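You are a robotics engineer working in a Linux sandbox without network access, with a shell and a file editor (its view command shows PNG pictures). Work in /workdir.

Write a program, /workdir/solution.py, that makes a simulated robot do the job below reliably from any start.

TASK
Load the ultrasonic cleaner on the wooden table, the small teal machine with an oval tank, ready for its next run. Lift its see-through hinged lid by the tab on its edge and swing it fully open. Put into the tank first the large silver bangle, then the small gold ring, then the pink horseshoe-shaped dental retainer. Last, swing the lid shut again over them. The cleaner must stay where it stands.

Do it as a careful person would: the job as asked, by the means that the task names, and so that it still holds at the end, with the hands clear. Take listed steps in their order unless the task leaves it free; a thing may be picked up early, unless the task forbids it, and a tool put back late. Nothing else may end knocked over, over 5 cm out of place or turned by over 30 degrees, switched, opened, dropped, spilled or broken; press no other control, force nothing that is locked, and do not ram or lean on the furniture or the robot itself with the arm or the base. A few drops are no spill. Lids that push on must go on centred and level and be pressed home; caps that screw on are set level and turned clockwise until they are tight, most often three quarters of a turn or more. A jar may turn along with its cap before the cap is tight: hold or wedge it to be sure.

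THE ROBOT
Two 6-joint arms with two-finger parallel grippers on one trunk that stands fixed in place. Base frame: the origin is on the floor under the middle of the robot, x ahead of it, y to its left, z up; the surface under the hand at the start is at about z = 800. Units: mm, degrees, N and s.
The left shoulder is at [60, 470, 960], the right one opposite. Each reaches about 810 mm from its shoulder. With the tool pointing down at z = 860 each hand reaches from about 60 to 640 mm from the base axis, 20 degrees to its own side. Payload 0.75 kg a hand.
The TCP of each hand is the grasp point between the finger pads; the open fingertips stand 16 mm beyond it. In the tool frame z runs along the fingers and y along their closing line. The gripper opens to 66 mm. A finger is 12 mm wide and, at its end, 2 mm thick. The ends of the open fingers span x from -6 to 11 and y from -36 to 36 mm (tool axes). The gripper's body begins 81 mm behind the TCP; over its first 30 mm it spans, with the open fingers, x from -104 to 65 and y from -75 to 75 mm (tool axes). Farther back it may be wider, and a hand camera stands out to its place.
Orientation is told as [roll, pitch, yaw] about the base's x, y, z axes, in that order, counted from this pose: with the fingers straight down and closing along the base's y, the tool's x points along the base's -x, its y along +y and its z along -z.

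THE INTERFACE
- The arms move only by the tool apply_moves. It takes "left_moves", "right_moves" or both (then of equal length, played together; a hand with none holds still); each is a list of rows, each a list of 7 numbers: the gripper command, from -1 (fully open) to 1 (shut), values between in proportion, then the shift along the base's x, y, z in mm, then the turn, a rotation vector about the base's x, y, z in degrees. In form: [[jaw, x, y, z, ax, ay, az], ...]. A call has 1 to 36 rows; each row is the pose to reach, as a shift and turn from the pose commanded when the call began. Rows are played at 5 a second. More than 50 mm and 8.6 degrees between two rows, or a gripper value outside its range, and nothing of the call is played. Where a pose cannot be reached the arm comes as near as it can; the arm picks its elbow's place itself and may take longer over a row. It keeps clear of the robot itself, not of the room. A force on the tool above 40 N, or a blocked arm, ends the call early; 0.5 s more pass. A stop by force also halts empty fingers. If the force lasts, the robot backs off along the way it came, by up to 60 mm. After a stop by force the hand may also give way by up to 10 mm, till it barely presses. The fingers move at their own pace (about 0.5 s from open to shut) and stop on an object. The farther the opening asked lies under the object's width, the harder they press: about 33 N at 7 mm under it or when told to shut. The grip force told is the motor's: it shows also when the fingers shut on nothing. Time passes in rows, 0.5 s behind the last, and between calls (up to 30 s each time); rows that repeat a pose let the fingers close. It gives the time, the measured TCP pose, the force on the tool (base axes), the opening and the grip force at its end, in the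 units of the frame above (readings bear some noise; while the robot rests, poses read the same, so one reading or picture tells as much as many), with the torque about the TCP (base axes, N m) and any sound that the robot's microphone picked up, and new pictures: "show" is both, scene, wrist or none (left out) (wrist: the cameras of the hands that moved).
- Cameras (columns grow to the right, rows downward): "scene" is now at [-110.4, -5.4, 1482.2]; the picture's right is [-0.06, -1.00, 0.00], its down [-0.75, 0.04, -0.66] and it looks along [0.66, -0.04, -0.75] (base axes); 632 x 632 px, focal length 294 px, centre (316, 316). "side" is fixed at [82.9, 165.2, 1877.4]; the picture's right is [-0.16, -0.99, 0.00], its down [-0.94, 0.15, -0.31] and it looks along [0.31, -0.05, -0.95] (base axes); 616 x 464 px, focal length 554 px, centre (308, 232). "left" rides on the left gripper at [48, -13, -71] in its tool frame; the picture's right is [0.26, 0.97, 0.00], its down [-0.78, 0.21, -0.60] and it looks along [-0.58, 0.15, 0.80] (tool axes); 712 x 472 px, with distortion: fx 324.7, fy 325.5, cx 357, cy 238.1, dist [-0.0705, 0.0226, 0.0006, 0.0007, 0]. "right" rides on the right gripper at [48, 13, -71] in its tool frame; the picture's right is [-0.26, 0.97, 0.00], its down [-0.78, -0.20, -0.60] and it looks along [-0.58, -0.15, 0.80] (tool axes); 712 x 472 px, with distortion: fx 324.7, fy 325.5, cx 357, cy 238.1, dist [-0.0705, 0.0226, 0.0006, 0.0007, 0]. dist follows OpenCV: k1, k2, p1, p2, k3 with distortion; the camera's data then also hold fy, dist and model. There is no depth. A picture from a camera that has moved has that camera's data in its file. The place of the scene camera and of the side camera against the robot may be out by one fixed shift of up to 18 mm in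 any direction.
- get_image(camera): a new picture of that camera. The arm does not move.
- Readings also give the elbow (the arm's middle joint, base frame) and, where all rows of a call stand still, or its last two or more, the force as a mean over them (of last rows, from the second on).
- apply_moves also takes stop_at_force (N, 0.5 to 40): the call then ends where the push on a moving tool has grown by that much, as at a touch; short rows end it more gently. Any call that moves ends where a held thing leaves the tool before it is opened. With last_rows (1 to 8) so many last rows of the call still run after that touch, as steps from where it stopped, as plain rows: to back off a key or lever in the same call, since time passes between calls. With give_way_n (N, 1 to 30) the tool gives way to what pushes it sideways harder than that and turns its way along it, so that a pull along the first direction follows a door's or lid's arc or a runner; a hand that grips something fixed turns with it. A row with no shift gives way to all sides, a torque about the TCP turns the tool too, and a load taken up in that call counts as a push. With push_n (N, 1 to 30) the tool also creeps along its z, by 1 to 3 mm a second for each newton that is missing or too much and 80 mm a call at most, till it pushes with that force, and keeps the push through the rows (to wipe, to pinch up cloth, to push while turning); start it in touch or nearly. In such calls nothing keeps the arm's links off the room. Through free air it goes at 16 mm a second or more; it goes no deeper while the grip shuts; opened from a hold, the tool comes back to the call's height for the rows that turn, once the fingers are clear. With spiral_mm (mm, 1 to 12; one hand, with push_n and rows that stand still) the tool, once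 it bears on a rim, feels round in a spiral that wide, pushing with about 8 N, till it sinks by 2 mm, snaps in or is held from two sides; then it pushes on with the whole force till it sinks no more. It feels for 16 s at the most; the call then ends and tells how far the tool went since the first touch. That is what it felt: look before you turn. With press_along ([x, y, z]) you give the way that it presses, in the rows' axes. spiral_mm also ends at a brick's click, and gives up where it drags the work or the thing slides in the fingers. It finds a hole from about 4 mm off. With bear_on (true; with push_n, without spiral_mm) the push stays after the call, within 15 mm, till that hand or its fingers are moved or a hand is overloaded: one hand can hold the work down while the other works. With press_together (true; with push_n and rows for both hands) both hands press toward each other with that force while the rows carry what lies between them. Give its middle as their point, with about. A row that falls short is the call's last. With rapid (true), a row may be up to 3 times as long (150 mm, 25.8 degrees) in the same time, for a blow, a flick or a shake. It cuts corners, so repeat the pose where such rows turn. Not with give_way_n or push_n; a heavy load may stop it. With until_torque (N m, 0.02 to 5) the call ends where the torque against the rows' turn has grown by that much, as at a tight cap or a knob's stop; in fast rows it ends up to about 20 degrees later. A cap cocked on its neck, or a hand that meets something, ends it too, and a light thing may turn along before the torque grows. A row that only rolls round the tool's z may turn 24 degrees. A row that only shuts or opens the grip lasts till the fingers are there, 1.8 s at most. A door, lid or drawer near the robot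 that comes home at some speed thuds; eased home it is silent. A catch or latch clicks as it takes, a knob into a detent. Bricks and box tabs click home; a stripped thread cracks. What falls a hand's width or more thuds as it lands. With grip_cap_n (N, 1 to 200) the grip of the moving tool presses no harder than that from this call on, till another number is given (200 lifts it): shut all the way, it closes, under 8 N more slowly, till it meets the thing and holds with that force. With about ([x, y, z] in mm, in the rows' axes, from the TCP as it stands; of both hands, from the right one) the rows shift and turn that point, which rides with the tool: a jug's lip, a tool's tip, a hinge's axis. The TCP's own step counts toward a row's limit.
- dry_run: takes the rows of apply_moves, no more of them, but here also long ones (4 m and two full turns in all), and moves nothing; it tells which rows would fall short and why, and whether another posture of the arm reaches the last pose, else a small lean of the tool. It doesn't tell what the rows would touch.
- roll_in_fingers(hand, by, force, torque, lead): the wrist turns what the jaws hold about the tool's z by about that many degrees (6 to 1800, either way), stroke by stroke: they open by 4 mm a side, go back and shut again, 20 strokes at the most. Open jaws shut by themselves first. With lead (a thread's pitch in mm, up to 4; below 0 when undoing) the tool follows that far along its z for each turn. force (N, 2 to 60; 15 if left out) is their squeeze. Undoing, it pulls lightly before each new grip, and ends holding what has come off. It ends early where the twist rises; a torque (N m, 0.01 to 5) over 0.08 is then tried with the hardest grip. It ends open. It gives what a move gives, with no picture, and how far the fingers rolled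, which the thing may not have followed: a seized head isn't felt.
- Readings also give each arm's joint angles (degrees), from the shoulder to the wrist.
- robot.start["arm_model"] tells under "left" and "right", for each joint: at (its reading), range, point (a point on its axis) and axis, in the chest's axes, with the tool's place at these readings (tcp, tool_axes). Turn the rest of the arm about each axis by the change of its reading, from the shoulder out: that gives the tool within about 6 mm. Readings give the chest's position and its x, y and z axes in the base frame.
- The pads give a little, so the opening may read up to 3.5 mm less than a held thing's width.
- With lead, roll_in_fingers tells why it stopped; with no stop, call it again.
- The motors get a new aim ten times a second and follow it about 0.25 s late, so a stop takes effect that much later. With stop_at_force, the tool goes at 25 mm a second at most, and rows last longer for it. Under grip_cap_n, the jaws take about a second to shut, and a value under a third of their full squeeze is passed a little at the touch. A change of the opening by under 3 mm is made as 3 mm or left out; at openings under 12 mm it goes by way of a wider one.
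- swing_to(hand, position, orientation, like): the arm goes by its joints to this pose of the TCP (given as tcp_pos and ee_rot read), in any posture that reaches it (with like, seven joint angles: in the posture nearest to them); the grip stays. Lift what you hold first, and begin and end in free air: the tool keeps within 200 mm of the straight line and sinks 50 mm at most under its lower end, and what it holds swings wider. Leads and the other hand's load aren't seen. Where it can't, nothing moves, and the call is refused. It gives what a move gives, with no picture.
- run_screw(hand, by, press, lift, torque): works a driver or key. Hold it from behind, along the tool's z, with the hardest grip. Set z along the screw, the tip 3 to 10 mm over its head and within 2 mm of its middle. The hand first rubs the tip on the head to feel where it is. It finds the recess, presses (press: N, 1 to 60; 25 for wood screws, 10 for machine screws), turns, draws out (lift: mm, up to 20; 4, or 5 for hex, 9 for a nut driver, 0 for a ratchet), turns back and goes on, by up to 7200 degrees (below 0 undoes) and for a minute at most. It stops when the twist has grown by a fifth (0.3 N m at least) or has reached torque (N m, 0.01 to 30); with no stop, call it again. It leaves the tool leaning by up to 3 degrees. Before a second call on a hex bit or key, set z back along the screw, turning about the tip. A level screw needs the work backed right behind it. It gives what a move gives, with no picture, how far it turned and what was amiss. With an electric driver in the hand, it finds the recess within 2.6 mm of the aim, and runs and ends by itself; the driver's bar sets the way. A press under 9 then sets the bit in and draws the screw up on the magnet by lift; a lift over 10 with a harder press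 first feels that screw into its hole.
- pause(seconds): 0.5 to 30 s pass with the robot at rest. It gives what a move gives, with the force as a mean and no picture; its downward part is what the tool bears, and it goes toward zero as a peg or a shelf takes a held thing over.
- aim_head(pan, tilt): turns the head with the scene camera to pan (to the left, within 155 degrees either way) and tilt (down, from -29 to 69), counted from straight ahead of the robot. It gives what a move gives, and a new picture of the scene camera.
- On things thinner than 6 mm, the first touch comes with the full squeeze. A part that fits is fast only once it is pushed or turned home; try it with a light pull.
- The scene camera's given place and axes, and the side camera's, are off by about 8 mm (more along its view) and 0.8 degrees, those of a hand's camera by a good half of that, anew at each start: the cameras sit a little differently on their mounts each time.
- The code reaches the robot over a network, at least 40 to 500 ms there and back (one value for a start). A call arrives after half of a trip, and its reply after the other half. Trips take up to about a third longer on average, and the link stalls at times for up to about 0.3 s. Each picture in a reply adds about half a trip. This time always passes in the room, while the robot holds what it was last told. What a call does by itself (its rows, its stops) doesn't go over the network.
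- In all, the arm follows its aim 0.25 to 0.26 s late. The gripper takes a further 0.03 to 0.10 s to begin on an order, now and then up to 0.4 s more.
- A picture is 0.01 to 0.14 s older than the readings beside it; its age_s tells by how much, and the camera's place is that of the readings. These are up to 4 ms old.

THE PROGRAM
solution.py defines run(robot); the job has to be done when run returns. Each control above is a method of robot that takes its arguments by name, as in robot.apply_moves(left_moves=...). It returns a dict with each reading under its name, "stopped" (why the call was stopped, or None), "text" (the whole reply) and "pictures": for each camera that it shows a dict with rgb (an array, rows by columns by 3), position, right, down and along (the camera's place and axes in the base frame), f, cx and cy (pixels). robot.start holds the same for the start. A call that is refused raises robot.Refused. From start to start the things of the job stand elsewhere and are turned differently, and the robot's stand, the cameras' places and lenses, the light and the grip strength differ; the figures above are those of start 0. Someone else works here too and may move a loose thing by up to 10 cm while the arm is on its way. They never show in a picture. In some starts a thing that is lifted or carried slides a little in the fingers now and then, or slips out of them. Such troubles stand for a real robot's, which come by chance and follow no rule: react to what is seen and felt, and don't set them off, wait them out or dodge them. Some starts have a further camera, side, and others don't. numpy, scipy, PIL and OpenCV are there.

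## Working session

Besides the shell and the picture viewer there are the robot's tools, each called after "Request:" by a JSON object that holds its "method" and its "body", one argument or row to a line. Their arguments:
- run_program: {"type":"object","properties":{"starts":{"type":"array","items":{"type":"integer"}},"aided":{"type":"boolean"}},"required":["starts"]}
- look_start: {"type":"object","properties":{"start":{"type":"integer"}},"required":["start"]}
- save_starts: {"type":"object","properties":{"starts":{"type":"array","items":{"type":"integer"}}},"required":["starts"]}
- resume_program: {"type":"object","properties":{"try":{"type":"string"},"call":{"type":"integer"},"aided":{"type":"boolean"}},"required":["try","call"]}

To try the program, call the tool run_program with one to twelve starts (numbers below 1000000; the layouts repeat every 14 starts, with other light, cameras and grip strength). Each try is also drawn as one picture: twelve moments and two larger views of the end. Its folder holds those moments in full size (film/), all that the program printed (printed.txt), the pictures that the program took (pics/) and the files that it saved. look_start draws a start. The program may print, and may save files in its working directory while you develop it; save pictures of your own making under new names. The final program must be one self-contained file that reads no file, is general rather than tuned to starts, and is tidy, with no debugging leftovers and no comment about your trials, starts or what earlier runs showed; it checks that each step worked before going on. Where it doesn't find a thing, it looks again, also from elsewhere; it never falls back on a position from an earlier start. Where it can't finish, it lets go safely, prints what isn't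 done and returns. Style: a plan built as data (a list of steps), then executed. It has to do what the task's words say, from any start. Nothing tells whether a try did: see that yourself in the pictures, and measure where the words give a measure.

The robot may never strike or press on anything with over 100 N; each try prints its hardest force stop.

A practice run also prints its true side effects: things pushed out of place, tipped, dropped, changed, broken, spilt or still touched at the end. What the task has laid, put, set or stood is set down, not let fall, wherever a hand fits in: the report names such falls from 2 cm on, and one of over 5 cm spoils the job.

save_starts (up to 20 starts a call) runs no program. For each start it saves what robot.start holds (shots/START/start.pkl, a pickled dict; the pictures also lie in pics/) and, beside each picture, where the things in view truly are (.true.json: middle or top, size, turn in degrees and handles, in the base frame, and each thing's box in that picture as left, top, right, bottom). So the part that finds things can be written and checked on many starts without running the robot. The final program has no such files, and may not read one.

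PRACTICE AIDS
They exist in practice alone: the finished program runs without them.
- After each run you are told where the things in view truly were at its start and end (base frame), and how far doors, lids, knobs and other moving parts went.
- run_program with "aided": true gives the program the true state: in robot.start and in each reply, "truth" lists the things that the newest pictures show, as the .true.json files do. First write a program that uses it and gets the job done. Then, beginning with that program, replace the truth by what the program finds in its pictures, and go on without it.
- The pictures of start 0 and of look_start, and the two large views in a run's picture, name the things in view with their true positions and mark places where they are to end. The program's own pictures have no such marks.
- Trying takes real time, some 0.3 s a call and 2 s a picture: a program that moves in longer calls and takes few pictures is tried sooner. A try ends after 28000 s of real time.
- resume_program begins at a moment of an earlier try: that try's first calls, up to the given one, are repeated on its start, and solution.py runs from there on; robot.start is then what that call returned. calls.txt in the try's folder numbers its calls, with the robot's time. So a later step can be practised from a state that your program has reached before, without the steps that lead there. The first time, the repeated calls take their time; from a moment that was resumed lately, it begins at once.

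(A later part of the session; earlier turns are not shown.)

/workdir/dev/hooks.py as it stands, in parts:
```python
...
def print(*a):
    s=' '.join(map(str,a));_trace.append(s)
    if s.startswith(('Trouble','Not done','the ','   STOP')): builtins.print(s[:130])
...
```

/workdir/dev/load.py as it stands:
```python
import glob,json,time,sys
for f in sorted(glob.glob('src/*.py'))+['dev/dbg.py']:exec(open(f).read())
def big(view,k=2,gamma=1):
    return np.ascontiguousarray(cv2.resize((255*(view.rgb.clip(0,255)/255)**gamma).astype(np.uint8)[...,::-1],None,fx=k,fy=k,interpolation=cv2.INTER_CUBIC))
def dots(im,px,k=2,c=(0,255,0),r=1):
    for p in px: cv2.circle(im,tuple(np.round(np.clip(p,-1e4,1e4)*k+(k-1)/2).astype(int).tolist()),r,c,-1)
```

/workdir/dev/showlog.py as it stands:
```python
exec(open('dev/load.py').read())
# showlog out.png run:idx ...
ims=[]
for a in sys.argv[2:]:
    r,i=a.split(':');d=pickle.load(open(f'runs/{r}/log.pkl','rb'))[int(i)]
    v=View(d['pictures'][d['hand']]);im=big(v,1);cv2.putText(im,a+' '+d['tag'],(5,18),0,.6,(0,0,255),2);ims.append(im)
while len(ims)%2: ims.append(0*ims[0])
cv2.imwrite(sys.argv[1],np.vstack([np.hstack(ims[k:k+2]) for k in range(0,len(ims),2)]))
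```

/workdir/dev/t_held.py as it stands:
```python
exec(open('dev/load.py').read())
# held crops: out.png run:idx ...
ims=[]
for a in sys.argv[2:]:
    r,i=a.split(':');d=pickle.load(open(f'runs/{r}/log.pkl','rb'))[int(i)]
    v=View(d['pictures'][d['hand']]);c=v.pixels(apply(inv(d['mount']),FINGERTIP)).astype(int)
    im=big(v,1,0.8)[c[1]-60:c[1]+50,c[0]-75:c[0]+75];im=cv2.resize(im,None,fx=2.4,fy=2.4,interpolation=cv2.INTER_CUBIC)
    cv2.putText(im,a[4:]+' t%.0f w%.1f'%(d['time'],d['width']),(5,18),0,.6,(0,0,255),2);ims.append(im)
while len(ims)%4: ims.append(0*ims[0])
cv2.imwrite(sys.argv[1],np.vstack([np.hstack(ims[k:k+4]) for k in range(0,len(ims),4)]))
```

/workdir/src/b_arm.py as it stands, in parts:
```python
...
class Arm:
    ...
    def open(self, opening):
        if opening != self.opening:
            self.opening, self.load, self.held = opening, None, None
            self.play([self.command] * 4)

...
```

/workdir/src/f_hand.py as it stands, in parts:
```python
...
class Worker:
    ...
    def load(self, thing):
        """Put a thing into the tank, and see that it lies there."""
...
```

Request:
{"method": "run_program", "body": {
  "starts": [8,2,9,10,11,12,13],
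  "aided": true
}}

```text
start 8: the program ran to its end; ended at 699 s after 314 calls; force stops 0; side effects: none; picture: runs/033_start8/film.png
truly, at the start (base frame, mm): ultrasonic cleaner lid middle [473.0, 20.0, 914.0], turned to -0.0 degrees (shut 0.0, open 100.0); silver bangle middle [493.0, -149.0, 803.0], turned -139.0 degrees; ultrasonic cleaner middle [486.0, 19.0, 855.0], turned 88.0 degrees; gold ring middle [584.0, -231.0, 802.0], turned 45.0 degrees; dental retainer middle [367.0, 203.0, 805.0], turned -9.0 degrees; ultrasonic cleaner cord middle [367.0, 50.0, 824.0]; ultrasonic cleaner plug middle [389.0, 132.0, 821.0], turned 0.0 degrees; ultrasonic start button middle [553.0, 62.0, 859.0], slid to -0.0 (shut 0.0, open 4.0)
truly, at the end (base frame, mm): ultrasonic cleaner lid middle [390.0, 19.0, 978.0], turned to 100.0 degrees (shut 0.0, open 100.0); silver bangle middle [493.0, -149.0, 803.0], turned -139.0 degrees; ultrasonic cleaner middle [481.0, 17.0, 855.0], turned 88.0 degrees; gold ring middle [584.0, -231.0, 802.0], turned 45.0 degrees; dental retainer middle [367.0, 203.0, 805.0], turned -9.0 degrees
truly, parts that move: ultrasonic cleaner lid turns from 0 (shut) to 100 (open) degrees: -0 at the start, -0 to 100 on the way, 100 at the end; ultrasonic start button slides from 0 (shut) to 4 (open) mm: -0 at the start, -0 to -0 on the way, -0 at the end
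Trouble: the fingers did not get round the silver bangle
Trouble: the fingers did not get round the silver bangle
Trouble: the fingers did not get round the silver bangle
Trouble: the fingers did not get round the silver bangle
Trouble: the fingers did not get round the silver bangle
Trouble: the fingers did not get round the silver bangle
Trouble: the fingers did not get round the silver bangle
Trouble: the fingers did not get round the silver bangle
Not done: put the silver bangle into the tank; put the gold ring into the tank; put the dental retainer into the tank; swing the l

start 2: the program ran to its end; ended at 422 s after 168 calls; force stops 0; side effects: none; picture: runs/033_start2/film.png
truly, at the start (base frame, mm): ultrasonic cleaner lid middle [467.0, 48.0, 914.0], turned to -0.0 degrees (shut 0.0, open 100.0); silver bangle middle [328.0, -210.0, 803.0], turned -174.0 degrees; ultrasonic cleaner middle [454.0, 47.0, 855.0], turned -85.0 degrees; gold ring middle [492.0, -87.0, 802.0], turned -147.0 degrees; dental retainer middle [487.0, 220.0, 805.0], turned -54.0 degrees; ultrasonic start button middle [394.0, -4.0, 859.0], slid to -0.0 (shut 0.0, open 4.0)
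truly, at the end (base frame, mm): ultrasonic cleaner lid middle [466.0, 46.0, 914.0], turned to -0.0 degrees (shut 0.0, open 100.0); silver bangle middle [483.0, 35.0, 863.0], turned -122.0 degrees; ultrasonic cleaner middle [453.0, 45.0, 855.0], turned -84.0 degrees; gold ring middle [472.0, 30.0, 862.0], turned -102.0 degrees; dental retainer middle [457.0, 73.0, 865.0], turned 36.0 degrees
truly, parts that move: ultrasonic cleaner lid turns from 0 (shut) to 100 (open) degrees: -0 at the start, -0 to 99.9 on the way, -0 at the end; ultrasonic start button slides from 0 (shut) to 4 (open) mm: -0 at the start, -0 to -0 on the way, -0 at the end
Trouble: the fingers did not close on the silver bangle

start 9: the program ran to its end; ended at 482 s after 188 calls; force stops 0; side effects: none; picture: runs/033_start9/film.png
truly, at the start (base frame, mm): ultrasonic cleaner lid middle [391.0, 108.0, 915.0], turned to -0.0 degrees (shut 0.0, open 100.0); silver bangle middle [370.0, -189.0, 803.0], turned -120.0 degrees; ultrasonic cleaner middle [392.0, 96.0, 856.0], turned 1.0 degrees; gold ring middle [576.0, -116.0, 802.0], turned 82.0 degrees; dental retainer middle [398.0, 239.0, 805.0], turned -56.0 degrees; ultrasonic start button middle [438.0, 32.0, 859.0], slid to -0.0 (shut 0.0, open 4.0); ultrasonic cleaner plug middle [471.0, 240.0, 821.0], turned 0.0 degrees; ultrasonic cleaner cord middle [473.0, 157.0, 812.0]
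truly, at the end (base frame, mm): ultrasonic cleaner lid middle [390.0, 110.0, 915.0], turned to -0.0 degrees (shut 0.0, open 100.0); silver bangle middle [355.0, 120.0, 864.0], turned 143.0 degrees; ultrasonic cleaner middle [391.0, 97.0, 856.0], turned 2.0 degrees; gold ring middle [360.0, 122.0, 863.0], turned 149.0 degrees; dental retainer middle [431.0, 114.0, 866.0], turned 138.0 degrees; ultrasonic cleaner plug middle [474.0, 242.0, 821.0], turned -1.0 degrees
truly, parts that move: ultrasonic cleaner lid turns from 0 (shut) to 100 (open) degrees: -0 at the start, -0 to 99.1 on the way, -0 at the end; ultrasonic start button slides from 0 (shut) to 4 (open) mm: -0 at the start, -0 to -0 on the way, -0 at the end
Trouble: the fingers did not close on the gold ring
Trouble: there is no clear way for the left arm

start 10: the program ran to its end; ended at 483 s after 202 calls; force stops 0; side effects: none; picture: runs/033_start10/film.png
truly, at the start (base frame, mm): ultrasonic cleaner lid middle [475.0, 36.0, 917.0], turned to -0.0 degrees (shut 0.0, open 100.0); silver bangle middle [418.0, -160.0, 803.0], turned -102.0 degrees; ultrasonic cleaner middle [475.0, 26.0, 857.0], turned 4.0 degrees; gold ring middle [540.0, -236.0, 802.0], turned -33.0 degrees; dental retainer middle [378.0, 203.0, 805.0], turned -22.0 degrees; ultrasonic start button middle [524.0, -37.0, 858.0], slid to -0.0 (shut 0.0, open 4.0)
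truly, at the end (base frame, mm): ultrasonic cleaner lid middle [476.0, 36.0, 917.0], turned to -0.0 degrees (shut 0.0, open 100.0); silver bangle middle [504.0, 52.0, 867.0], turned -171.0 degrees; ultrasonic cleaner middle [476.0, 25.0, 857.0], turned 4.0 degrees; gold ring middle [504.0, 49.0, 865.0], turned 56.0 degrees; dental retainer middle [448.0, 21.0, 867.0], turned -142.0 degrees
truly, parts that move: ultrasonic cleaner lid turns from 0 (shut) to 100 (open) degrees: -0 at the start, -0 to 98.8 on the way, -0 at the end; ultrasonic start button slides from 0 (shut) to 4 (open) mm: -0 at the start, -0 to -0 on the way, -0 at the end

start 11: the program ran to its end; ended at 416 s after 180 calls; force stops 0; side effects: gold ring is still touched; picture: runs/033_start11/film.png
truly, at the start (base frame, mm): ultrasonic cleaner lid middle [456.0, 55.0, 914.0], turned to -0.0 degrees (shut 0.0, open 100.0); silver bangle middle [381.0, -204.0, 803.0], turned -177.0 degrees; ultrasonic cleaner middle [468.0, 50.0, 855.0], turned 67.0 degrees; gold ring middle [456.0, -184.0, 802.0], turned 84.0 degrees; dental retainer middle [500.0, 223.0, 805.0], turned 72.0 degrees; ultrasonic cleaner cord middle [368.0, 111.0, 822.0]; ultrasonic cleaner plug middle [392.0, 189.0, 821.0], turned 0.0 degrees; ultrasonic start button middle [545.0, 66.0, 859.0], slid to -0.0 (shut 0.0, open 4.0)
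truly, at the end (base frame, mm): ultrasonic cleaner lid middle [449.0, 56.0, 914.0], turned to 0.1 degrees (shut 0.0, open 100.0); silver bangle middle [435.0, 39.0, 863.0], turned 121.0 degrees; ultrasonic cleaner middle [461.0, 51.0, 855.0], turned 68.0 degrees; gold ring middle [306.0, -505.0, 1152.0], turned 143.0 degrees; dental retainer middle [468.0, 93.0, 865.0], turned -164.0 degrees; ultrasonic cleaner plug middle [390.0, 187.0, 821.0], turned -5.0 degrees
truly, parts that move: ultrasonic cleaner lid turns from 0 (shut) to 100 (open) degrees: -0 at the start, -0 to 100 on the way, 0.1 at the end; ultrasonic start button slides from 0 (shut) to 4 (open) mm: -0 at the start, -0 to -0 on the way, -0 at the end

start 12: the program ran to its end; ended at 350 s after 161 calls; force stops 0; side effects: none; picture: runs/033_start12/film.png
truly, at the start (base frame, mm): ultrasonic cleaner lid middle [379.0, 17.0, 914.0], turned to -0.0 degrees (shut 0.0, open 100.0); silver bangle middle [379.0, -221.0, 803.0], turned 179.0 degrees; ultrasonic cleaner middle [366.0, 15.0, 855.0], turned -84.0 degrees; gold ring middle [523.0, -162.0, 802.0], turned -33.0 degrees; dental retainer middle [410.0, 182.0, 805.0], turned -34.0 degrees; ultrasonic start button middle [307.0, -37.0, 859.0], slid to -0.0 (shut 0.0, open 4.0)
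truly, at the end (base frame, mm): ultrasonic cleaner lid middle [379.0, 16.0, 914.0], turned to -0.0 degrees (shut 0.0, open 100.0); silver bangle middle [384.0, 47.0, 863.0], turned 64.0 degrees; ultrasonic cleaner middle [366.0, 15.0, 855.0], turned -84.0 degrees; gold ring middle [383.0, 39.0, 862.0], turned -177.0 degrees; dental retainer middle [376.0, -7.0, 865.0], turned 160.0 degrees
truly, parts that move: ultrasonic cleaner lid turns from 0 (shut) to 100 (open) degrees: -0 at the start, -0 to 100 on the way, -0 at the end; ultrasonic start button slides from 0 (shut) to 4 (open) mm: -0 at the start, -0 to -0 on the way, -0 at the end

start 13: the program ran to its end; ended at 409 s after 149 calls; force stops 0; side effects: none; picture: runs/033_start13/film.png
truly, at the start (base frame, mm): ultrasonic cleaner lid middle [396.0, 44.0, 915.0], turned to -0.0 degrees (shut 0.0, open 100.0); silver bangle middle [365.0, -262.0, 803.0], turned -19.0 degrees; ultrasonic cleaner middle [397.0, 32.0, 856.0], turned 3.0 degrees; gold ring middle [477.0, -269.0, 802.0], turned 52.0 degrees; dental retainer middle [620.0, 234.0, 805.0], turned 30.0 degrees; ultrasonic start button middle [446.0, -30.0, 859.0], slid to -0.0 (shut 0.0, open 4.0); ultrasonic cleaner plug middle [473.0, 178.0, 821.0], turned 1.0 degrees; ultrasonic cleaner cord middle [475.0, 95.0, 812.0]
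truly, at the end (base frame, mm): ultrasonic cleaner lid middle [397.0, 45.0, 915.0], turned to 0.2 degrees (shut 0.0, open 100.0); silver bangle middle [426.0, 54.0, 865.0], turned -83.0 degrees; ultrasonic cleaner middle [397.0, 33.0, 856.0], turned 2.0 degrees; gold ring middle [422.0, 54.0, 863.0], turned -30.0 degrees; dental retainer middle [373.0, 45.0, 866.0], turned 115.0 degrees
truly, parts that move: ultrasonic cleaner lid turns from 0 (shut) to 100 (open) degrees: -0 at the start, -0 to 100 on the way, 0.2 at the end; ultrasonic start button slides from 0 (shut) to 4 (open) mm: -0 at the start, -0 to -0 on the way, -0 at the end
```

```bash
cd /workdir; sed -n 1,60p runs/033_start8/trace.txt | cut -c1-170; echo ======; grep -A40 'pick gold' runs/033_start11/trace.txt | cut -c1-170
```

```text
  mount 0.99 [-0.8  0.8  4.9]
  #0 search left share 0.81 n 273 clear 111 lid -0.0 [500.6  21.  795.1] [-0.4 -4.5 88. ] (-0.0, [486.0, 19.0, 855.0], 88.0, 0)
  #1 near left share 0.89 n 366 clear 111 lid 0.0 [-1.5  1.3 -1.1] [-0.  -0.  -0.1] (-0.0, [486.0, 19.0, 855.0], 88.0, 0)
  #2 near left share 0.82 n 337 clear 111 lid -0.0 [-3.2  1.7  5.2] [-0.1  0.2 -1. ] (-0.0, [486.0, 19.0, 855.0], 88.0, 0)
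  inspected: lid 0.0 +- 0.0 [479.5  12.  799.9] 87.4
  #2 find silver bangle reach 340 score 0.72 at [ 502.2 -146.1  800. ] yaw 0 ('err', array([9.2, 2.9]))
  #2 find gold ring reach 340 score 0.51 at [ 590.5 -226.3  800. ] yaw 0 ('err', array([6.5, 4.7]))
  #2 find dental retainer reach 340 score 0.45 at [375.5 183.4 800. ] yaw -10 ('err', array([10.8, -4.8]))
Done: find the cleaner
t=37 stroke left 0->100 [-32.4 -56.6   0.9   5.7] cost 95
  #3 near left share 0.73 n 227 clear 111 lid -1.5 [-0.8  2.5  0.7] [-0.4 -0.  -0.4] (-0.0, [486.0, 19.0, 855.0], 88.0, 0)
  #4 near left share 0.78 n 265 clear 110 lid -1.3 [-0.8  0.1  1.6] [ 0.1 -0.2  0. ] (-0.0, [486.0, 19.0, 855.0], 88.0, 0)
  grip 31.7
  pinched [-0.  -0.1 -0.5]
  carried to 99.9 width 31.7 pinch [  0.1 -56.7 115. ] miss [-0.  -0.7 -0.3]
  #5 near left share 0.67 n 284 clear 110 lid 100.5 [-1.1  2.6 -1.5] [-0.6  0.6  1.5] (100.0, [481.0, 17.0, 855.0], 88.0, 0)
  #5 ANYHOW left share 0.67 n 284 clear 110 lid 100.5 [-1.1  2.6 -1.5] [-0.6  0.6  1.5] (100.0, [481.0, 17.0, 855.0], 88.0, 0)
  #6 near left share 0.61 n 253 clear 110 lid 99.6 [ 1.3  1.  -3.1] [-0.9  0.1  0.7] (100.0, [481.0, 17.0, 855.0], 88.0, 0)
  #6 ANYHOW left share 0.61 n 253 clear 110 lid 99.6 [ 1.3  1.  -3.1] [-0.9  0.1  0.7] (100.0, [481.0, 17.0, 855.0], 88.0, 0)
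  inspected: lid 100.0 +- 0.4 [474.9  11.3 799.7] 89.2
Done: swing the lid fully open
  mount 0.95 [ 0.3 -1.7 -9.2]
  #7 near right share 0.67 n 231 clear 110 lid 101.0 [ -3.6  -9.8 -10.2] [ 0.5  3.3 -4.3] (100.0, [481.0, 17.0, 855.0], 88.0, 0)
  #7 ANYHOW right share 0.67 n 231 clear 110 lid 101.0 [ -3.6  -9.8 -10.2] [ 0.5  3.3 -4.3] (100.0, [481.0, 17.0, 855.0], 88.0, 0)
  #8 near right share 0.66 n 221 clear 110 lid 100.8 [-3.2  2.  -4.6] [ 0.6  1.9 -0.9] (100.0, [481.0, 17.0, 855.0], 88.0, 0)
  #8 ANYHOW right share 0.66 n 221 clear 110 lid 100.8 [-3.2  2.  -4.6] [ 0.6  1.9 -0.9] (100.0, [481.0, 17.0, 855.0], 88.0, 0)
  inspected: lid 100.0 +- 0.3 [477.3  14.6 802.3] 88.7
  #9 find silver bangle reach 200 score 0.67 at [ 490.9 -146.5  800. ] yaw 0 ('err', array([-2.1,  2.5]))
t=120 pick silver bangle right tilt 0 cost 1 + 46 dark 32
  #10 find silver bangle reach 130 score 0.72 at [ 491.1 -154.1  800. ] yaw 0 ('err', array([-1.9, -5.1]))
  #11 find silver bangle reach 60 score 0.59 at [ 493.1 -152.8  800. ] yaw 0 ('err', array([ 0.1, -3.8]))
  touched [-0.3 -0.9  7.3]
  #12 find silver bangle reach 60 score 0.54 at [ 491.8 -155.2  800. ] yaw 0 ('err', array([-1.2, -6.2]))
  touched [-0.1  0.3  7.2]
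  #13 find silver bangle reach 60 score 0.56 at [ 492.  -154.8  800. ] yaw 0 ('err', array([-1. , -5.8]))
  touched [-0.1 -0.3  7.2]
  #14 find silver bangle reach 60 score 0.55 at [ 493.2 -153.7  800. ] yaw 0 ('err', array([ 0.2, -4.7]))
  touched [ 0.1 -0.6  7.2]
  #15 find silver bangle reach 60 score 0.54 at [ 493.  -153.6  800. ] yaw 0 ('err', array([ 0. , -4.6]))
Trouble: the fingers did not get round the silver bangle
  #16 near left share 0.62 n 255 clear 110 lid 99.9 [-0.2  0.4 -0.8] [-1.  -0.3  0.6] (100.0, [481.0, 17.0, 855.0], 88.0, 0)
  #16 ANYHOW left share 0.62 n 255 clear 110 lid 99.9 [-0.2  0.4 -0.8] [-1.  -0.3  0.6] (100.0, [481.0, 17.0, 855.0], 88.0, 0)
  #17 near left share 0.62 n 251 clear 100 lid 100.8 [-0.5  0.2  0.3] [-0.5 -0.3 -0.2] (100.0, [481.0, 17.0, 855.0], 88.0, 0)
  #17 ANYHOW left share 0.62 n 251 clear 100 lid 100.8 [-0.5  0.2  0.3] [-0.5 -0.3 -0.2] (100.0, [481.0, 17.0, 855.0], 88.0, 0)
  inspected: lid 100.0 +- 0.2 [477.2  14.8 802.3] 89.0
  #18 find silver bangle reach 200 score 0.55 at [ 491.1 -146.1  800. ] yaw 0 ('err', array([-1.9,  2.9]))
t=201 pick silver bangle right tilt 9 cost 5 + 58 dark 48
  #19 find silver bangle reach 130 score 0.60 at [ 493.8 -149.7  800. ] yaw 0 ('err', array([ 0.8, -0.7]))
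  #20 find silver bangle reach 60 score 0.56 at [ 496.2 -148.6  800. ] yaw 0 ('err', array([3.2, 0.4]))
  touched [4.5 1.1 6. ]
  #21 find silver bangle reach 60 score 0.54 at [ 497.4 -146.2  800. ] yaw 0 ('err', array([4.4, 2.8]))
  touched [2.8 0.5 6.3]
  #22 find silver bangle reach 60 score 0.54 at [ 497.2 -147.4  800. ] yaw 0 ('err', array([4.2, 1.6]))
  touched [ 1.5 -0.5  6.5]
  #23 find silver bangle reach 60 score 0.52 at [ 497.5 -146.8  800. ] yaw 0 ('err', array([4.5, 2.2]))
  touched [3.  0.8 6.5]
  #24 find silver bangle reach 60 score 0.54 at [ 497.5 -146.9  800. ] yaw 0 ('err', array([4.5, 2.1]))
Trouble: the fingers did not get round the silver bangle
  #25 near left share 0.60 n 248 clear 100 lid 100.5 [-0.2  0.1  0.2] [-0.5 -0.  -0. ] (100.0, [481.0, 17.0, 855.0], 88.0, 0)
  #25 ANYHOW left share 0.60 n 248 clear 100 lid 100.5 [-0.2  0.1  0.2] [-0.5 -0.  -0. ] (100.0, [481.0, 17.0, 855.0], 88.0, 0)
======
t=197 pick gold ring right tilt 0 cost 1 + 39 dark 53
  #17 find gold ring reach 130 score 0.92 at [ 456.8 -189.4  800. ] yaw 0 ('err', array([ 0.8, -5.4]))
  #18 find gold ring reach 60 score 0.74 at [ 456.9 -189.   800. ] yaw 0 ('err', array([ 0.9, -5. ]))
  touched [ 0.2 -0.5  0. ]
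  #19 find gold ring reach 60 score 0.48 at [ 457.7 -187.9  800. ] yaw 0 ('err', array([ 1.7, -3.9]))
  grip 5.9
t=223 set [-27.7  21.1  67.9] width 5.9
  #20 near right share 0.94 n 150 clear 100 lid 99.8 [ 0.4 -0.5  1.8] [ 0.3  1.1 -0.2] (99.8, [461.0, 51.0, 855.0], 68.0, 0)
  #21 near right share 0.86 n 140 clear 100 lid 99.8 [ 1.4 -0.5  1.7] [ 0.1  1.3 -0.2] (99.8, [461.0, 51.0, 855.0], 68.0, 0)
  release width 5.9
  lowered [-1.5 -0.2 -3.1]
  #22 near right share 0.89 n 147 clear 100 lid 99.8 [ 0.3  0.4 -0.2] [ 0.   0.9 -0. ] (99.8, [461.0, 51.0, 855.0], 68.0, 0)
  #22 find gold ring reach 95 score 0.34 at [468.2  -2.9 859.1] yaw 67 ('err', array([37.2, -2.9]))
  #23 near right share 0.76 n 316 clear 110 lid 102.6 [ 0.7  2.3 -1.9] [-0.4 -1.1 -0. ] (99.8, [461.0, 51.0, 855.0], 68.0, 0)
  #23 find gold ring reach 95 score 0.09 at [408.   14.4 859.6] yaw 67 ('err', array([-34. , -32.6]))
  #24 near right share 0.80 n 279 clear 110 lid 97.4 [ 0.  -1.6  0.5] [-0.1  0.1 -0. ] (99.8, [461.0, 51.0, 855.0], 68.0, 0)
  #24 find gold ring reach 95 score 0.35 at [428.2 -27.3 859.2] yaw 67 ('err', array([5.2, 5.7]))
  #25 near right share 0.73 n 254 clear 110 lid 102.1 [-0.3 -0.4 -2.1] [-0.4 -0.9 -0.1] (99.8, [461.0, 51.0, 855.0], 68.0, 0)
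  #25 find gold ring reach 95 score 0.06 at [457.9  38.3 859.1] yaw 67 ('err', array([67.9, 38.3]))
  #25 find gold ring reach 340 score 0.20 at [250.5 208.  800. ] yaw 0 ('err', array([-139.5,  208. ]))
  #26 find gold ring reach 200 score 0.21 at [348.9  51.1 800. ] yaw 0 ('err', array([ 39.9, 555.1]))
Done: put the gold ring into the tank
  #27 find dental retainer reach 200 score 0.70 at [523.8 212.3 800. ] yaw 69 ('err', array([ 9.5, -6. ]))
t=296 pick dental retainer left tilt 9 cost 5 + 47 dark 285
  #28 find dental retainer reach 130 score 0.83 at [522.7 211.9 800. ] yaw 69 ('err', array([ 8.5, -6.4]))
  #29 find dental retainer reach 60 score 0.75 at [521.5 211.5 800. ] yaw 59 ('err', array([ 7.2, -6.9]))
  touched [-0.1  0.2  0.1]
  #30 find dental retainer reach 60 score 0.68 at [520.2 210.8 800. ] yaw 54 ('err', array([ 5.9, -7.5]))
  grip 10.6
t=326 set [37.1 10.6 69.2] width 10.6
  #31 near left share 0.77 n 176 clear 110 lid 99.7 [ 2.5  1.6 -0.7] [0.3 0.8 1.1] (99.8, [461.0, 51.0, 855.0], 68.0, 0)
  #32 near left share 0.94 n 160 clear 110 lid 101.1 [-0.7  1.1  1.3] [-0.8  0.6 -1. ] (99.8, [461.0, 51.0, 855.0], 68.0, 0)
  release width 10.6
  lowered [-1.8  1.3 -2.9]
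  #33 near left share 0.83 n 194 clear 110 lid 99.8 [ 1.3 -0.5 -1.4] [0.2 0.3 0.8] (99.8, [461.0, 51.0, 855.0], 68.0, 0)
  #33 find dental retainer reach 95 score 0.71 at [467.4 103.8 859.1] yaw -166 ('err', array([ 3.5, -2.6]))
Done: put the dental retainer into the tank
t=353 stroke left 100->0 [-63.3 -24.9   0.7  -0.3] cost 38
  #34 near left share 0.69 n 252 clear 010 lid 97.1 [-2.5  2.3  4.2] [-2.3 -0.6 -0.8] (99.8, [461.0, 51.0, 855.0], 68.0, 0)
  #35 near left share 0.60 n 236 clear 010 lid 96.9 [-0.6  2.   1.7] [-2.  -0.3 -0.3] (99.8, [461.0, 51.0, 855.0], 68.0, 0)
  grip 31.7
```

```bash
cd /workdir && grep -B14 -A14 'Trouble' runs/033_start2/trace.txt | cut -c1-170; echo ======;  grep -B12 -A10 'Trouble' runs/033_start9/trace.txt | cut -c1-170
```

```text
Done: swing the lid fully open
  mount 0.88 [-3.5  1.5 -1.8]
  #6 near right share 0.83 n 261 clear 111 lid 100.8 [ 2.7 -1.1 -1.9] [-0.2  0.2 -0.4] (99.3, [454.0, 46.0, 855.0], -85.0, 0)
  mount 0.97 [-3.7  1.  -1.5]
  #7 near right share 0.87 n 297 clear 110 lid 100.9 [ 1.4  1.4 -2.4] [ 0.2  0.2 -0. ] (99.3, [454.0, 46.0, 855.0], -85.0, 0)
  #7 ANYHOW right share 0.87 n 297 clear 110 lid 100.9 [ 1.4  1.4 -2.4] [ 0.2  0.2 -0. ] (99.3, [454.0, 46.0, 855.0], -85.0, 0)
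  inspected: lid 100.0 +- 0.4 [456.3  46.3 801.1] -84.0
  #8 find silver bangle reach 200 score 0.70 at [ 328.6 -208.   800. ] yaw 0 ('err', array([0.6, 2. ]))
t=112 pick silver bangle right tilt 10 cost 5 + 48 dark 74
  #9 find silver bangle reach 130 score 0.72 at [ 328.5 -211.3  800. ] yaw 0 ('err', array([ 0.5, -1.3]))
  #10 find silver bangle reach 60 score 0.58 at [ 329.2 -210.8  800. ] yaw 0 ('err', array([ 1.2, -0.8]))
  touched [-0.4  0.7  0.2]
  #11 find silver bangle reach 60 score 0.51 at [ 331.  -211.1  800. ] yaw 0 ('err', array([ 3. , -1.1]))
  grip 21.9
Trouble: the fingers did not close on the silver bangle
  #12 near left share 0.85 n 323 clear 111 lid 100.8 [ 0.4  0.3 -0.1] [-0.2 -0.5 -0.2] (99.3, [454.0, 46.0, 855.0], -85.0, 0)
  inspected: lid 100.0 +- 0.3 [456.3  46.5 800.4] -84.1
  #13 find silver bangle reach 200 score 0.69 at [ 325.2 -211.9  800. ] yaw 0 ('err', array([-1.8,  1.1]))
t=174 pick silver bangle right tilt 20 cost 10 + 50 dark 74
  #14 find silver bangle reach 130 score 0.67 at [ 327.2 -211.9  800. ] yaw 0 ('err', array([0.2, 1.1]))
  #15 find silver bangle reach 60 score 0.51 at [ 330.2 -211.   800. ] yaw 0 ('err', array([3.2, 2. ]))
  touched [ 0.7  0.5 -0. ]
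  #16 find silver bangle reach 60 score 0.38 at [ 329.9 -211.3  800. ] yaw 0 ('err', array([2.9, 1.7]))
  grip 7.2
t=204 set [15.6 25.9 68.5] width 7.2
  #17 near right share 0.84 n 115 clear 100 lid 100.5 [-1.1 -0.3 -0.2] [-0.9 -0.3 -0.5] (99.3, [454.0, 46.0, 855.0], -85.0, 0)
  #18 near right share 0.80 n 122 clear 100 lid 99.9 [-0.1  0.1 -0.1] [-0.9 -0.1  0. ] (99.3, [454.0, 46.0, 855.0], -85.0, 0)
  release width 7.2
  lowered [ 1.3 -1.1 -2.4]
======
  lowered [-0.6 -0.2 -2. ]
  #15 near right share 0.96 n 158 clear 100 lid 99.9 [ 0.1 -0.   1. ] [-0.1 -0.5 -0.5] (98.9, [391.0, 97.0, 856.0], 2.0, 1)
  #15 find silver bangle reach 95 score 0.72 at [355.3 115.4 859.9] yaw 2 ('err', array([ 0.3, -4.6]))
Done: put the silver bangle into the tank
  #16 find gold ring reach 200 score 0.78 at [ 574.3 -118.3  800. ] yaw 0 ('err', array([-1.7, -2.3]))
t=190 pick gold ring right tilt 11 cost 30 + 36 dark 1
  #17 find gold ring reach 130 score 0.82 at [ 576.  -120.5  800. ] yaw 0 ('err', array([ 0. , -4.5]))
  #18 find gold ring reach 60 score 0.78 at [ 575.2 -121.6  800. ] yaw 0 ('err', array([-0.8, -5.6]))
   reach left 2.3 [-1.2 -0.2 -2. ]
  touched [ 1.4 -1.2  0. ]
  #19 find gold ring reach 60 score 0.64 at [ 574.2 -122.7  800. ] yaw 0 ('err', array([ 0.2, -5.7]))
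  grip 0.0
Trouble: the fingers did not close on the gold ring
  #20 near left share 0.65 n 253 clear 110 lid 100.5 [-0.1  0.1 -0.2] [ 0.2 -0.   0.3] (98.9, [391.0, 97.0, 856.0], 2.0, 1)
  #20 ANYHOW left share 0.65 n 253 clear 110 lid 100.5 [-0.1  0.1 -0.2] [ 0.2 -0.   0.3] (98.9, [391.0, 97.0, 856.0], 2.0, 1)
  #21 near left share 0.75 n 305 clear 110 lid 100.4 [-0.2 -0.3  0.3] [-0.2  0.2  0.3] (98.9, [391.0, 97.0, 856.0], 2.0, 1)
  #21 ANYHOW left share 0.75 n 305 clear 110 lid 100.4 [-0.2 -0.3  0.3] [-0.2  0.2  0.3] (98.9, [391.0, 97.0, 856.0], 2.0, 1)
  inspected: lid 100.0 +- 0.2 [391.9  93.7 799.3] 2.5
  #22 find gold ring reach 200 score 0.77 at [ 568.5 -117.7  800. ] yaw 0 ('err', array([-4.5, -3.7]))
t=258 pick gold ring right tilt 15 cost 44 + 29 dark 0
  #23 find gold ring reach 130 score 0.87 at [ 571.7 -119.2  800. ] yaw 0 ('err', array([-1.3, -5.2]))
  #24 find gold ring reach 60 score 0.78 at [ 571.5 -118.3  800. ] yaw 0 ('err', array([-1.5, -4.3]))
  touched [ 0.4 -1.9 -0.4]
--
  lowered [ 0.6 -1.9 -2.3]
  #28 near right share 0.73 n 258 clear 110 lid 98.9 [-0.4  0.3 -0.3] [ 0.  -0.2 -0.2] (98.9, [391.0, 97.0, 856.0], 2.0, 1)
  #28 find gold ring reach 95 score 0.77 at [362.4 119.4 860.2] yaw 2 ('err', array([ 1.4, -2.6]))
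Done: put the gold ring into the tank
  #29 find dental retainer reach 200 score 0.79 at [385.5 228.9 800. ] yaw -56 ('err', array([-0. , -1.7]))
t=324 pick dental retainer left tilt 20 cost 11 + 27 dark 345
  #30 find dental retainer reach 130 score 0.70 at [384.6 229.4 800. ] yaw -56 ('err', array([-0.9, -1.2]))
  #31 find dental retainer reach 60 score 0.62 at [384.5 231.8 800. ] yaw -66 ('err', array([-1. ,  1.2]))
  touched [-0.3  0.4 -0.1]
  #32 find dental retainer reach 60 score 0.53 at [385.1 231.7 800. ] yaw -67 ('err', array([-0.4,  1.1]))
  grip 10.3
t=358 set [36.9 17.1 68.3] width 10.3
Trouble: there is no clear way for the left arm
  #33 near left share 0.65 n 237 clear 110 lid 100.7 [-0.6 -0.5  0.1] [ 0.4 -0.2 -0.4] (98.9, [391.0, 97.0, 856.0], 2.0, 1)
  #33 ANYHOW left share 0.65 n 237 clear 110 lid 100.7 [-0.6 -0.5  0.1] [ 0.4 -0.2 -0.4] (98.9, [391.0, 97.0, 856.0], 2.0, 1)
  #34 near left share 0.72 n 234 clear 100 lid 100.6 [ 0.4  0.8 -0.2] [-0.5 -0.7  0.5] (98.9, [391.0, 97.0, 856.0], 2.0, 1)
  #34 ANYHOW left share 0.72 n 234 clear 100 lid 100.6 [ 0.4  0.8 -0.2] [-0.5 -0.7  0.5] (98.9, [391.0, 97.0, 856.0], 2.0, 1)
  inspected: lid 99.9 +- 0.2 [393.7  94.7 800.3] 2.4
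t=387 set [36.9 17.1 68.3] width 10.3
  #35 near left share 0.84 n 153 clear 100 lid 99.9 [-1.3  0.3 -1.1] [-0.3  0.8  0. ] (98.9, [391.0, 97.0, 856.0], 2.0, 1)
  #36 near left share 0.91 n 103 clear 100 lid 99.9 [-0.1 -0.4  0.6] [-0.2 -0.2 -0.2] (98.9, [391.0, 97.0, 856.0], 2.0, 1)
  release width 10.3
  lowered [ 1.4  1.4 -2.7]
```

```bash
cd /workdir && OMP_NUM_THREADS=1 python3 dev/showlog.py v/a.png 033_start11:22 033_start11:23 033_start2:11 033_start8:12 033_start9:19 033_start8:7
```

```text
(no output)
```

View /workdir/v/a.png

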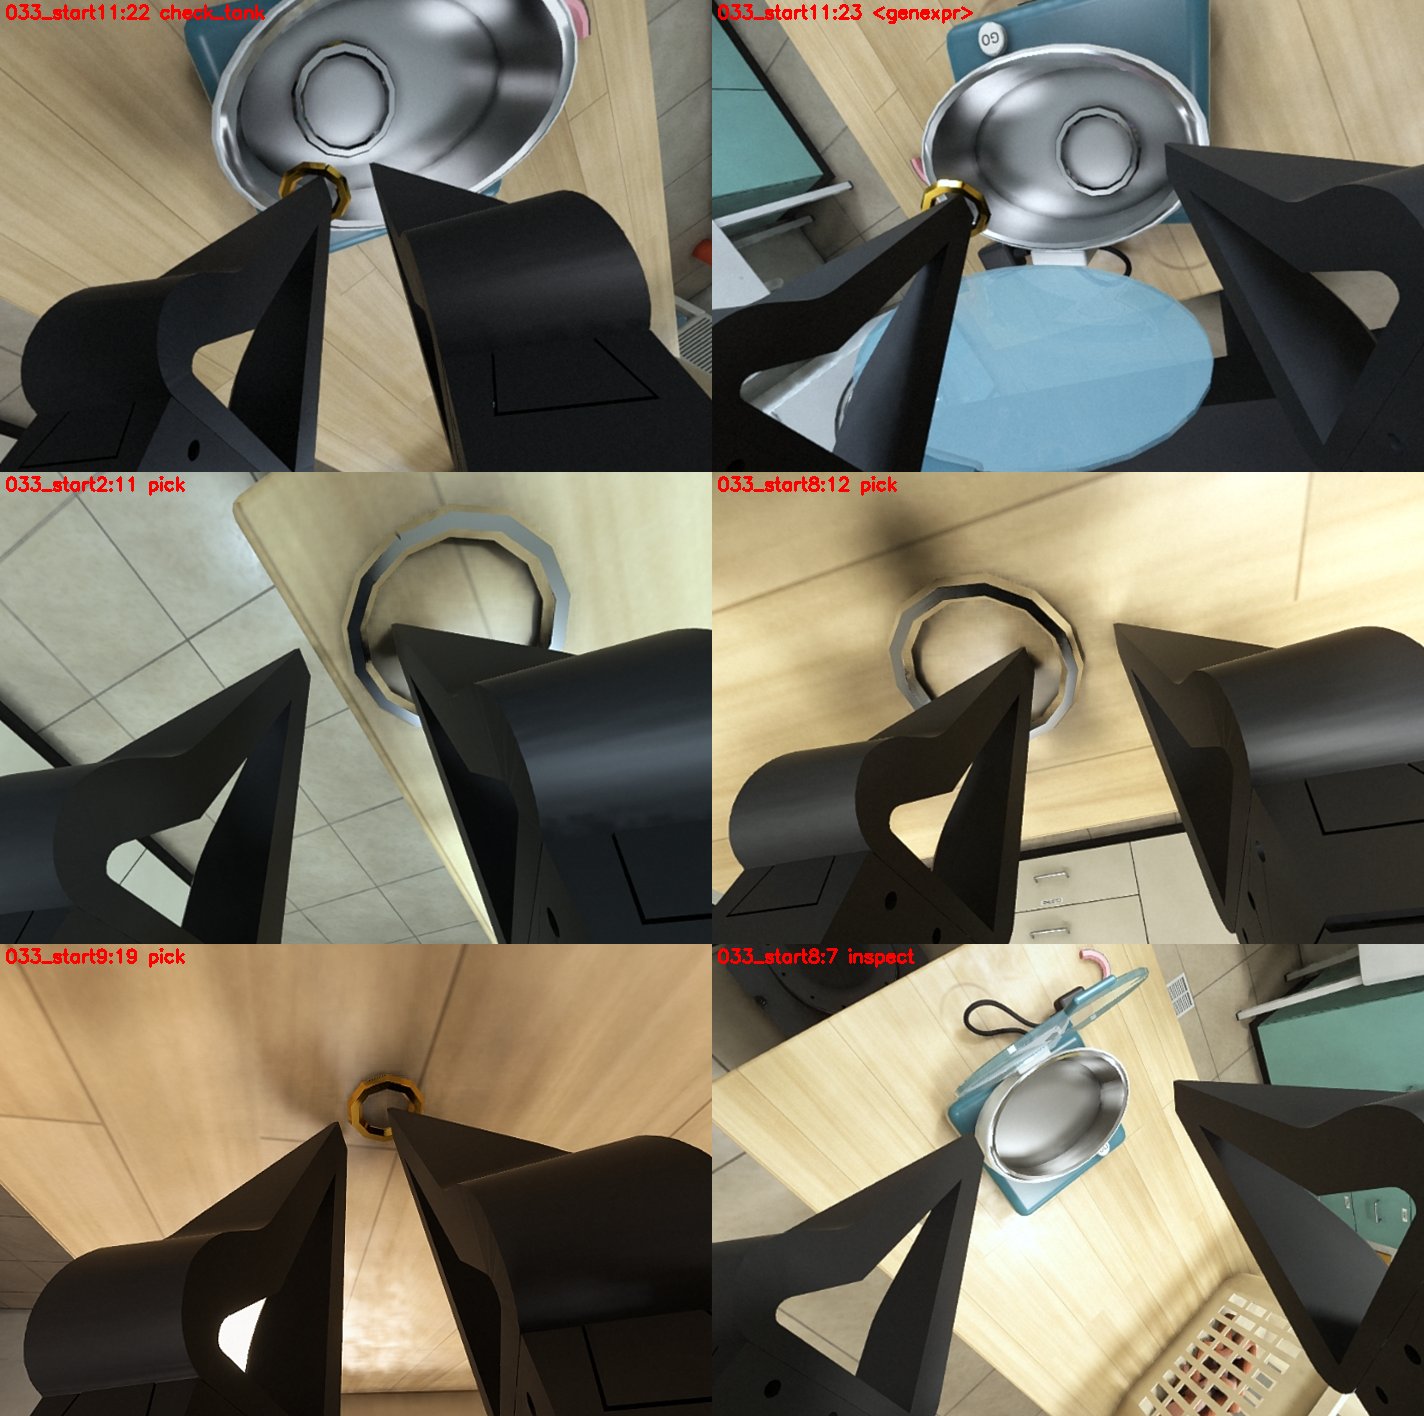

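```bash
cd /workdir && for r in runs/033_start*; do echo -n "$r: "; awk '/pick gold/{p=1} p&&/pick gold|touched|grip|release/{printf "%s | ", $0} /Done: put the gold/{p=0}' $r/trace.txt | sed 's/  */ /g; s/pick gold ring//g; s/cost[^|]*//g'; echo; done; args=""; for r in 2 9 10 11 12 13; do n=$(python3 -c "
import pickle
L=pickle.load(open('runs/033_start$r/log.pkl','rb'));i=[k for k,d in enumerate(L) if d['held'] and d['held'][0]=='gold ring'][0];print(i)"); args="$args 033_start$r:$((n-1)) 033_start$r:$n"; done; OMP_NUM_THREADS=1 python3 dev/t_held.py v/a.png $args
```

```text
runs/033_start10: t=261  right tilt 0 | touched [-0.3 1. 0.1] | grip 6.4 | release width 6.2 | 
runs/033_start11: t=197  right tilt 0 | touched [ 0.2 -0.5 0. ] | grip 5.9 | release width 5.9 | 
runs/033_start12: t=174  right tilt 0 | touched [ 1.7 -1. 0. ] | grip 6.5 | release width 6.3 | 
runs/033_start13: t=202  right tilt 0 | touched [-0.4 -0.5 0.1] | grip 6.6 | release width 6.6 | 
runs/033_start2: t=233  right tilt 9 | touched [0.3 0.6 0. ] | grip 6.5 | release width 6.0 | 
runs/033_start8: 
runs/033_start9: t=190  right tilt 11 | touched [ 1.4 -1.2 0. ] | grip 0.0 | t=258  right tilt 15 | touched [ 0.4 -1.9 -0.4] | grip 4.9 | release width 3.0 | 
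```

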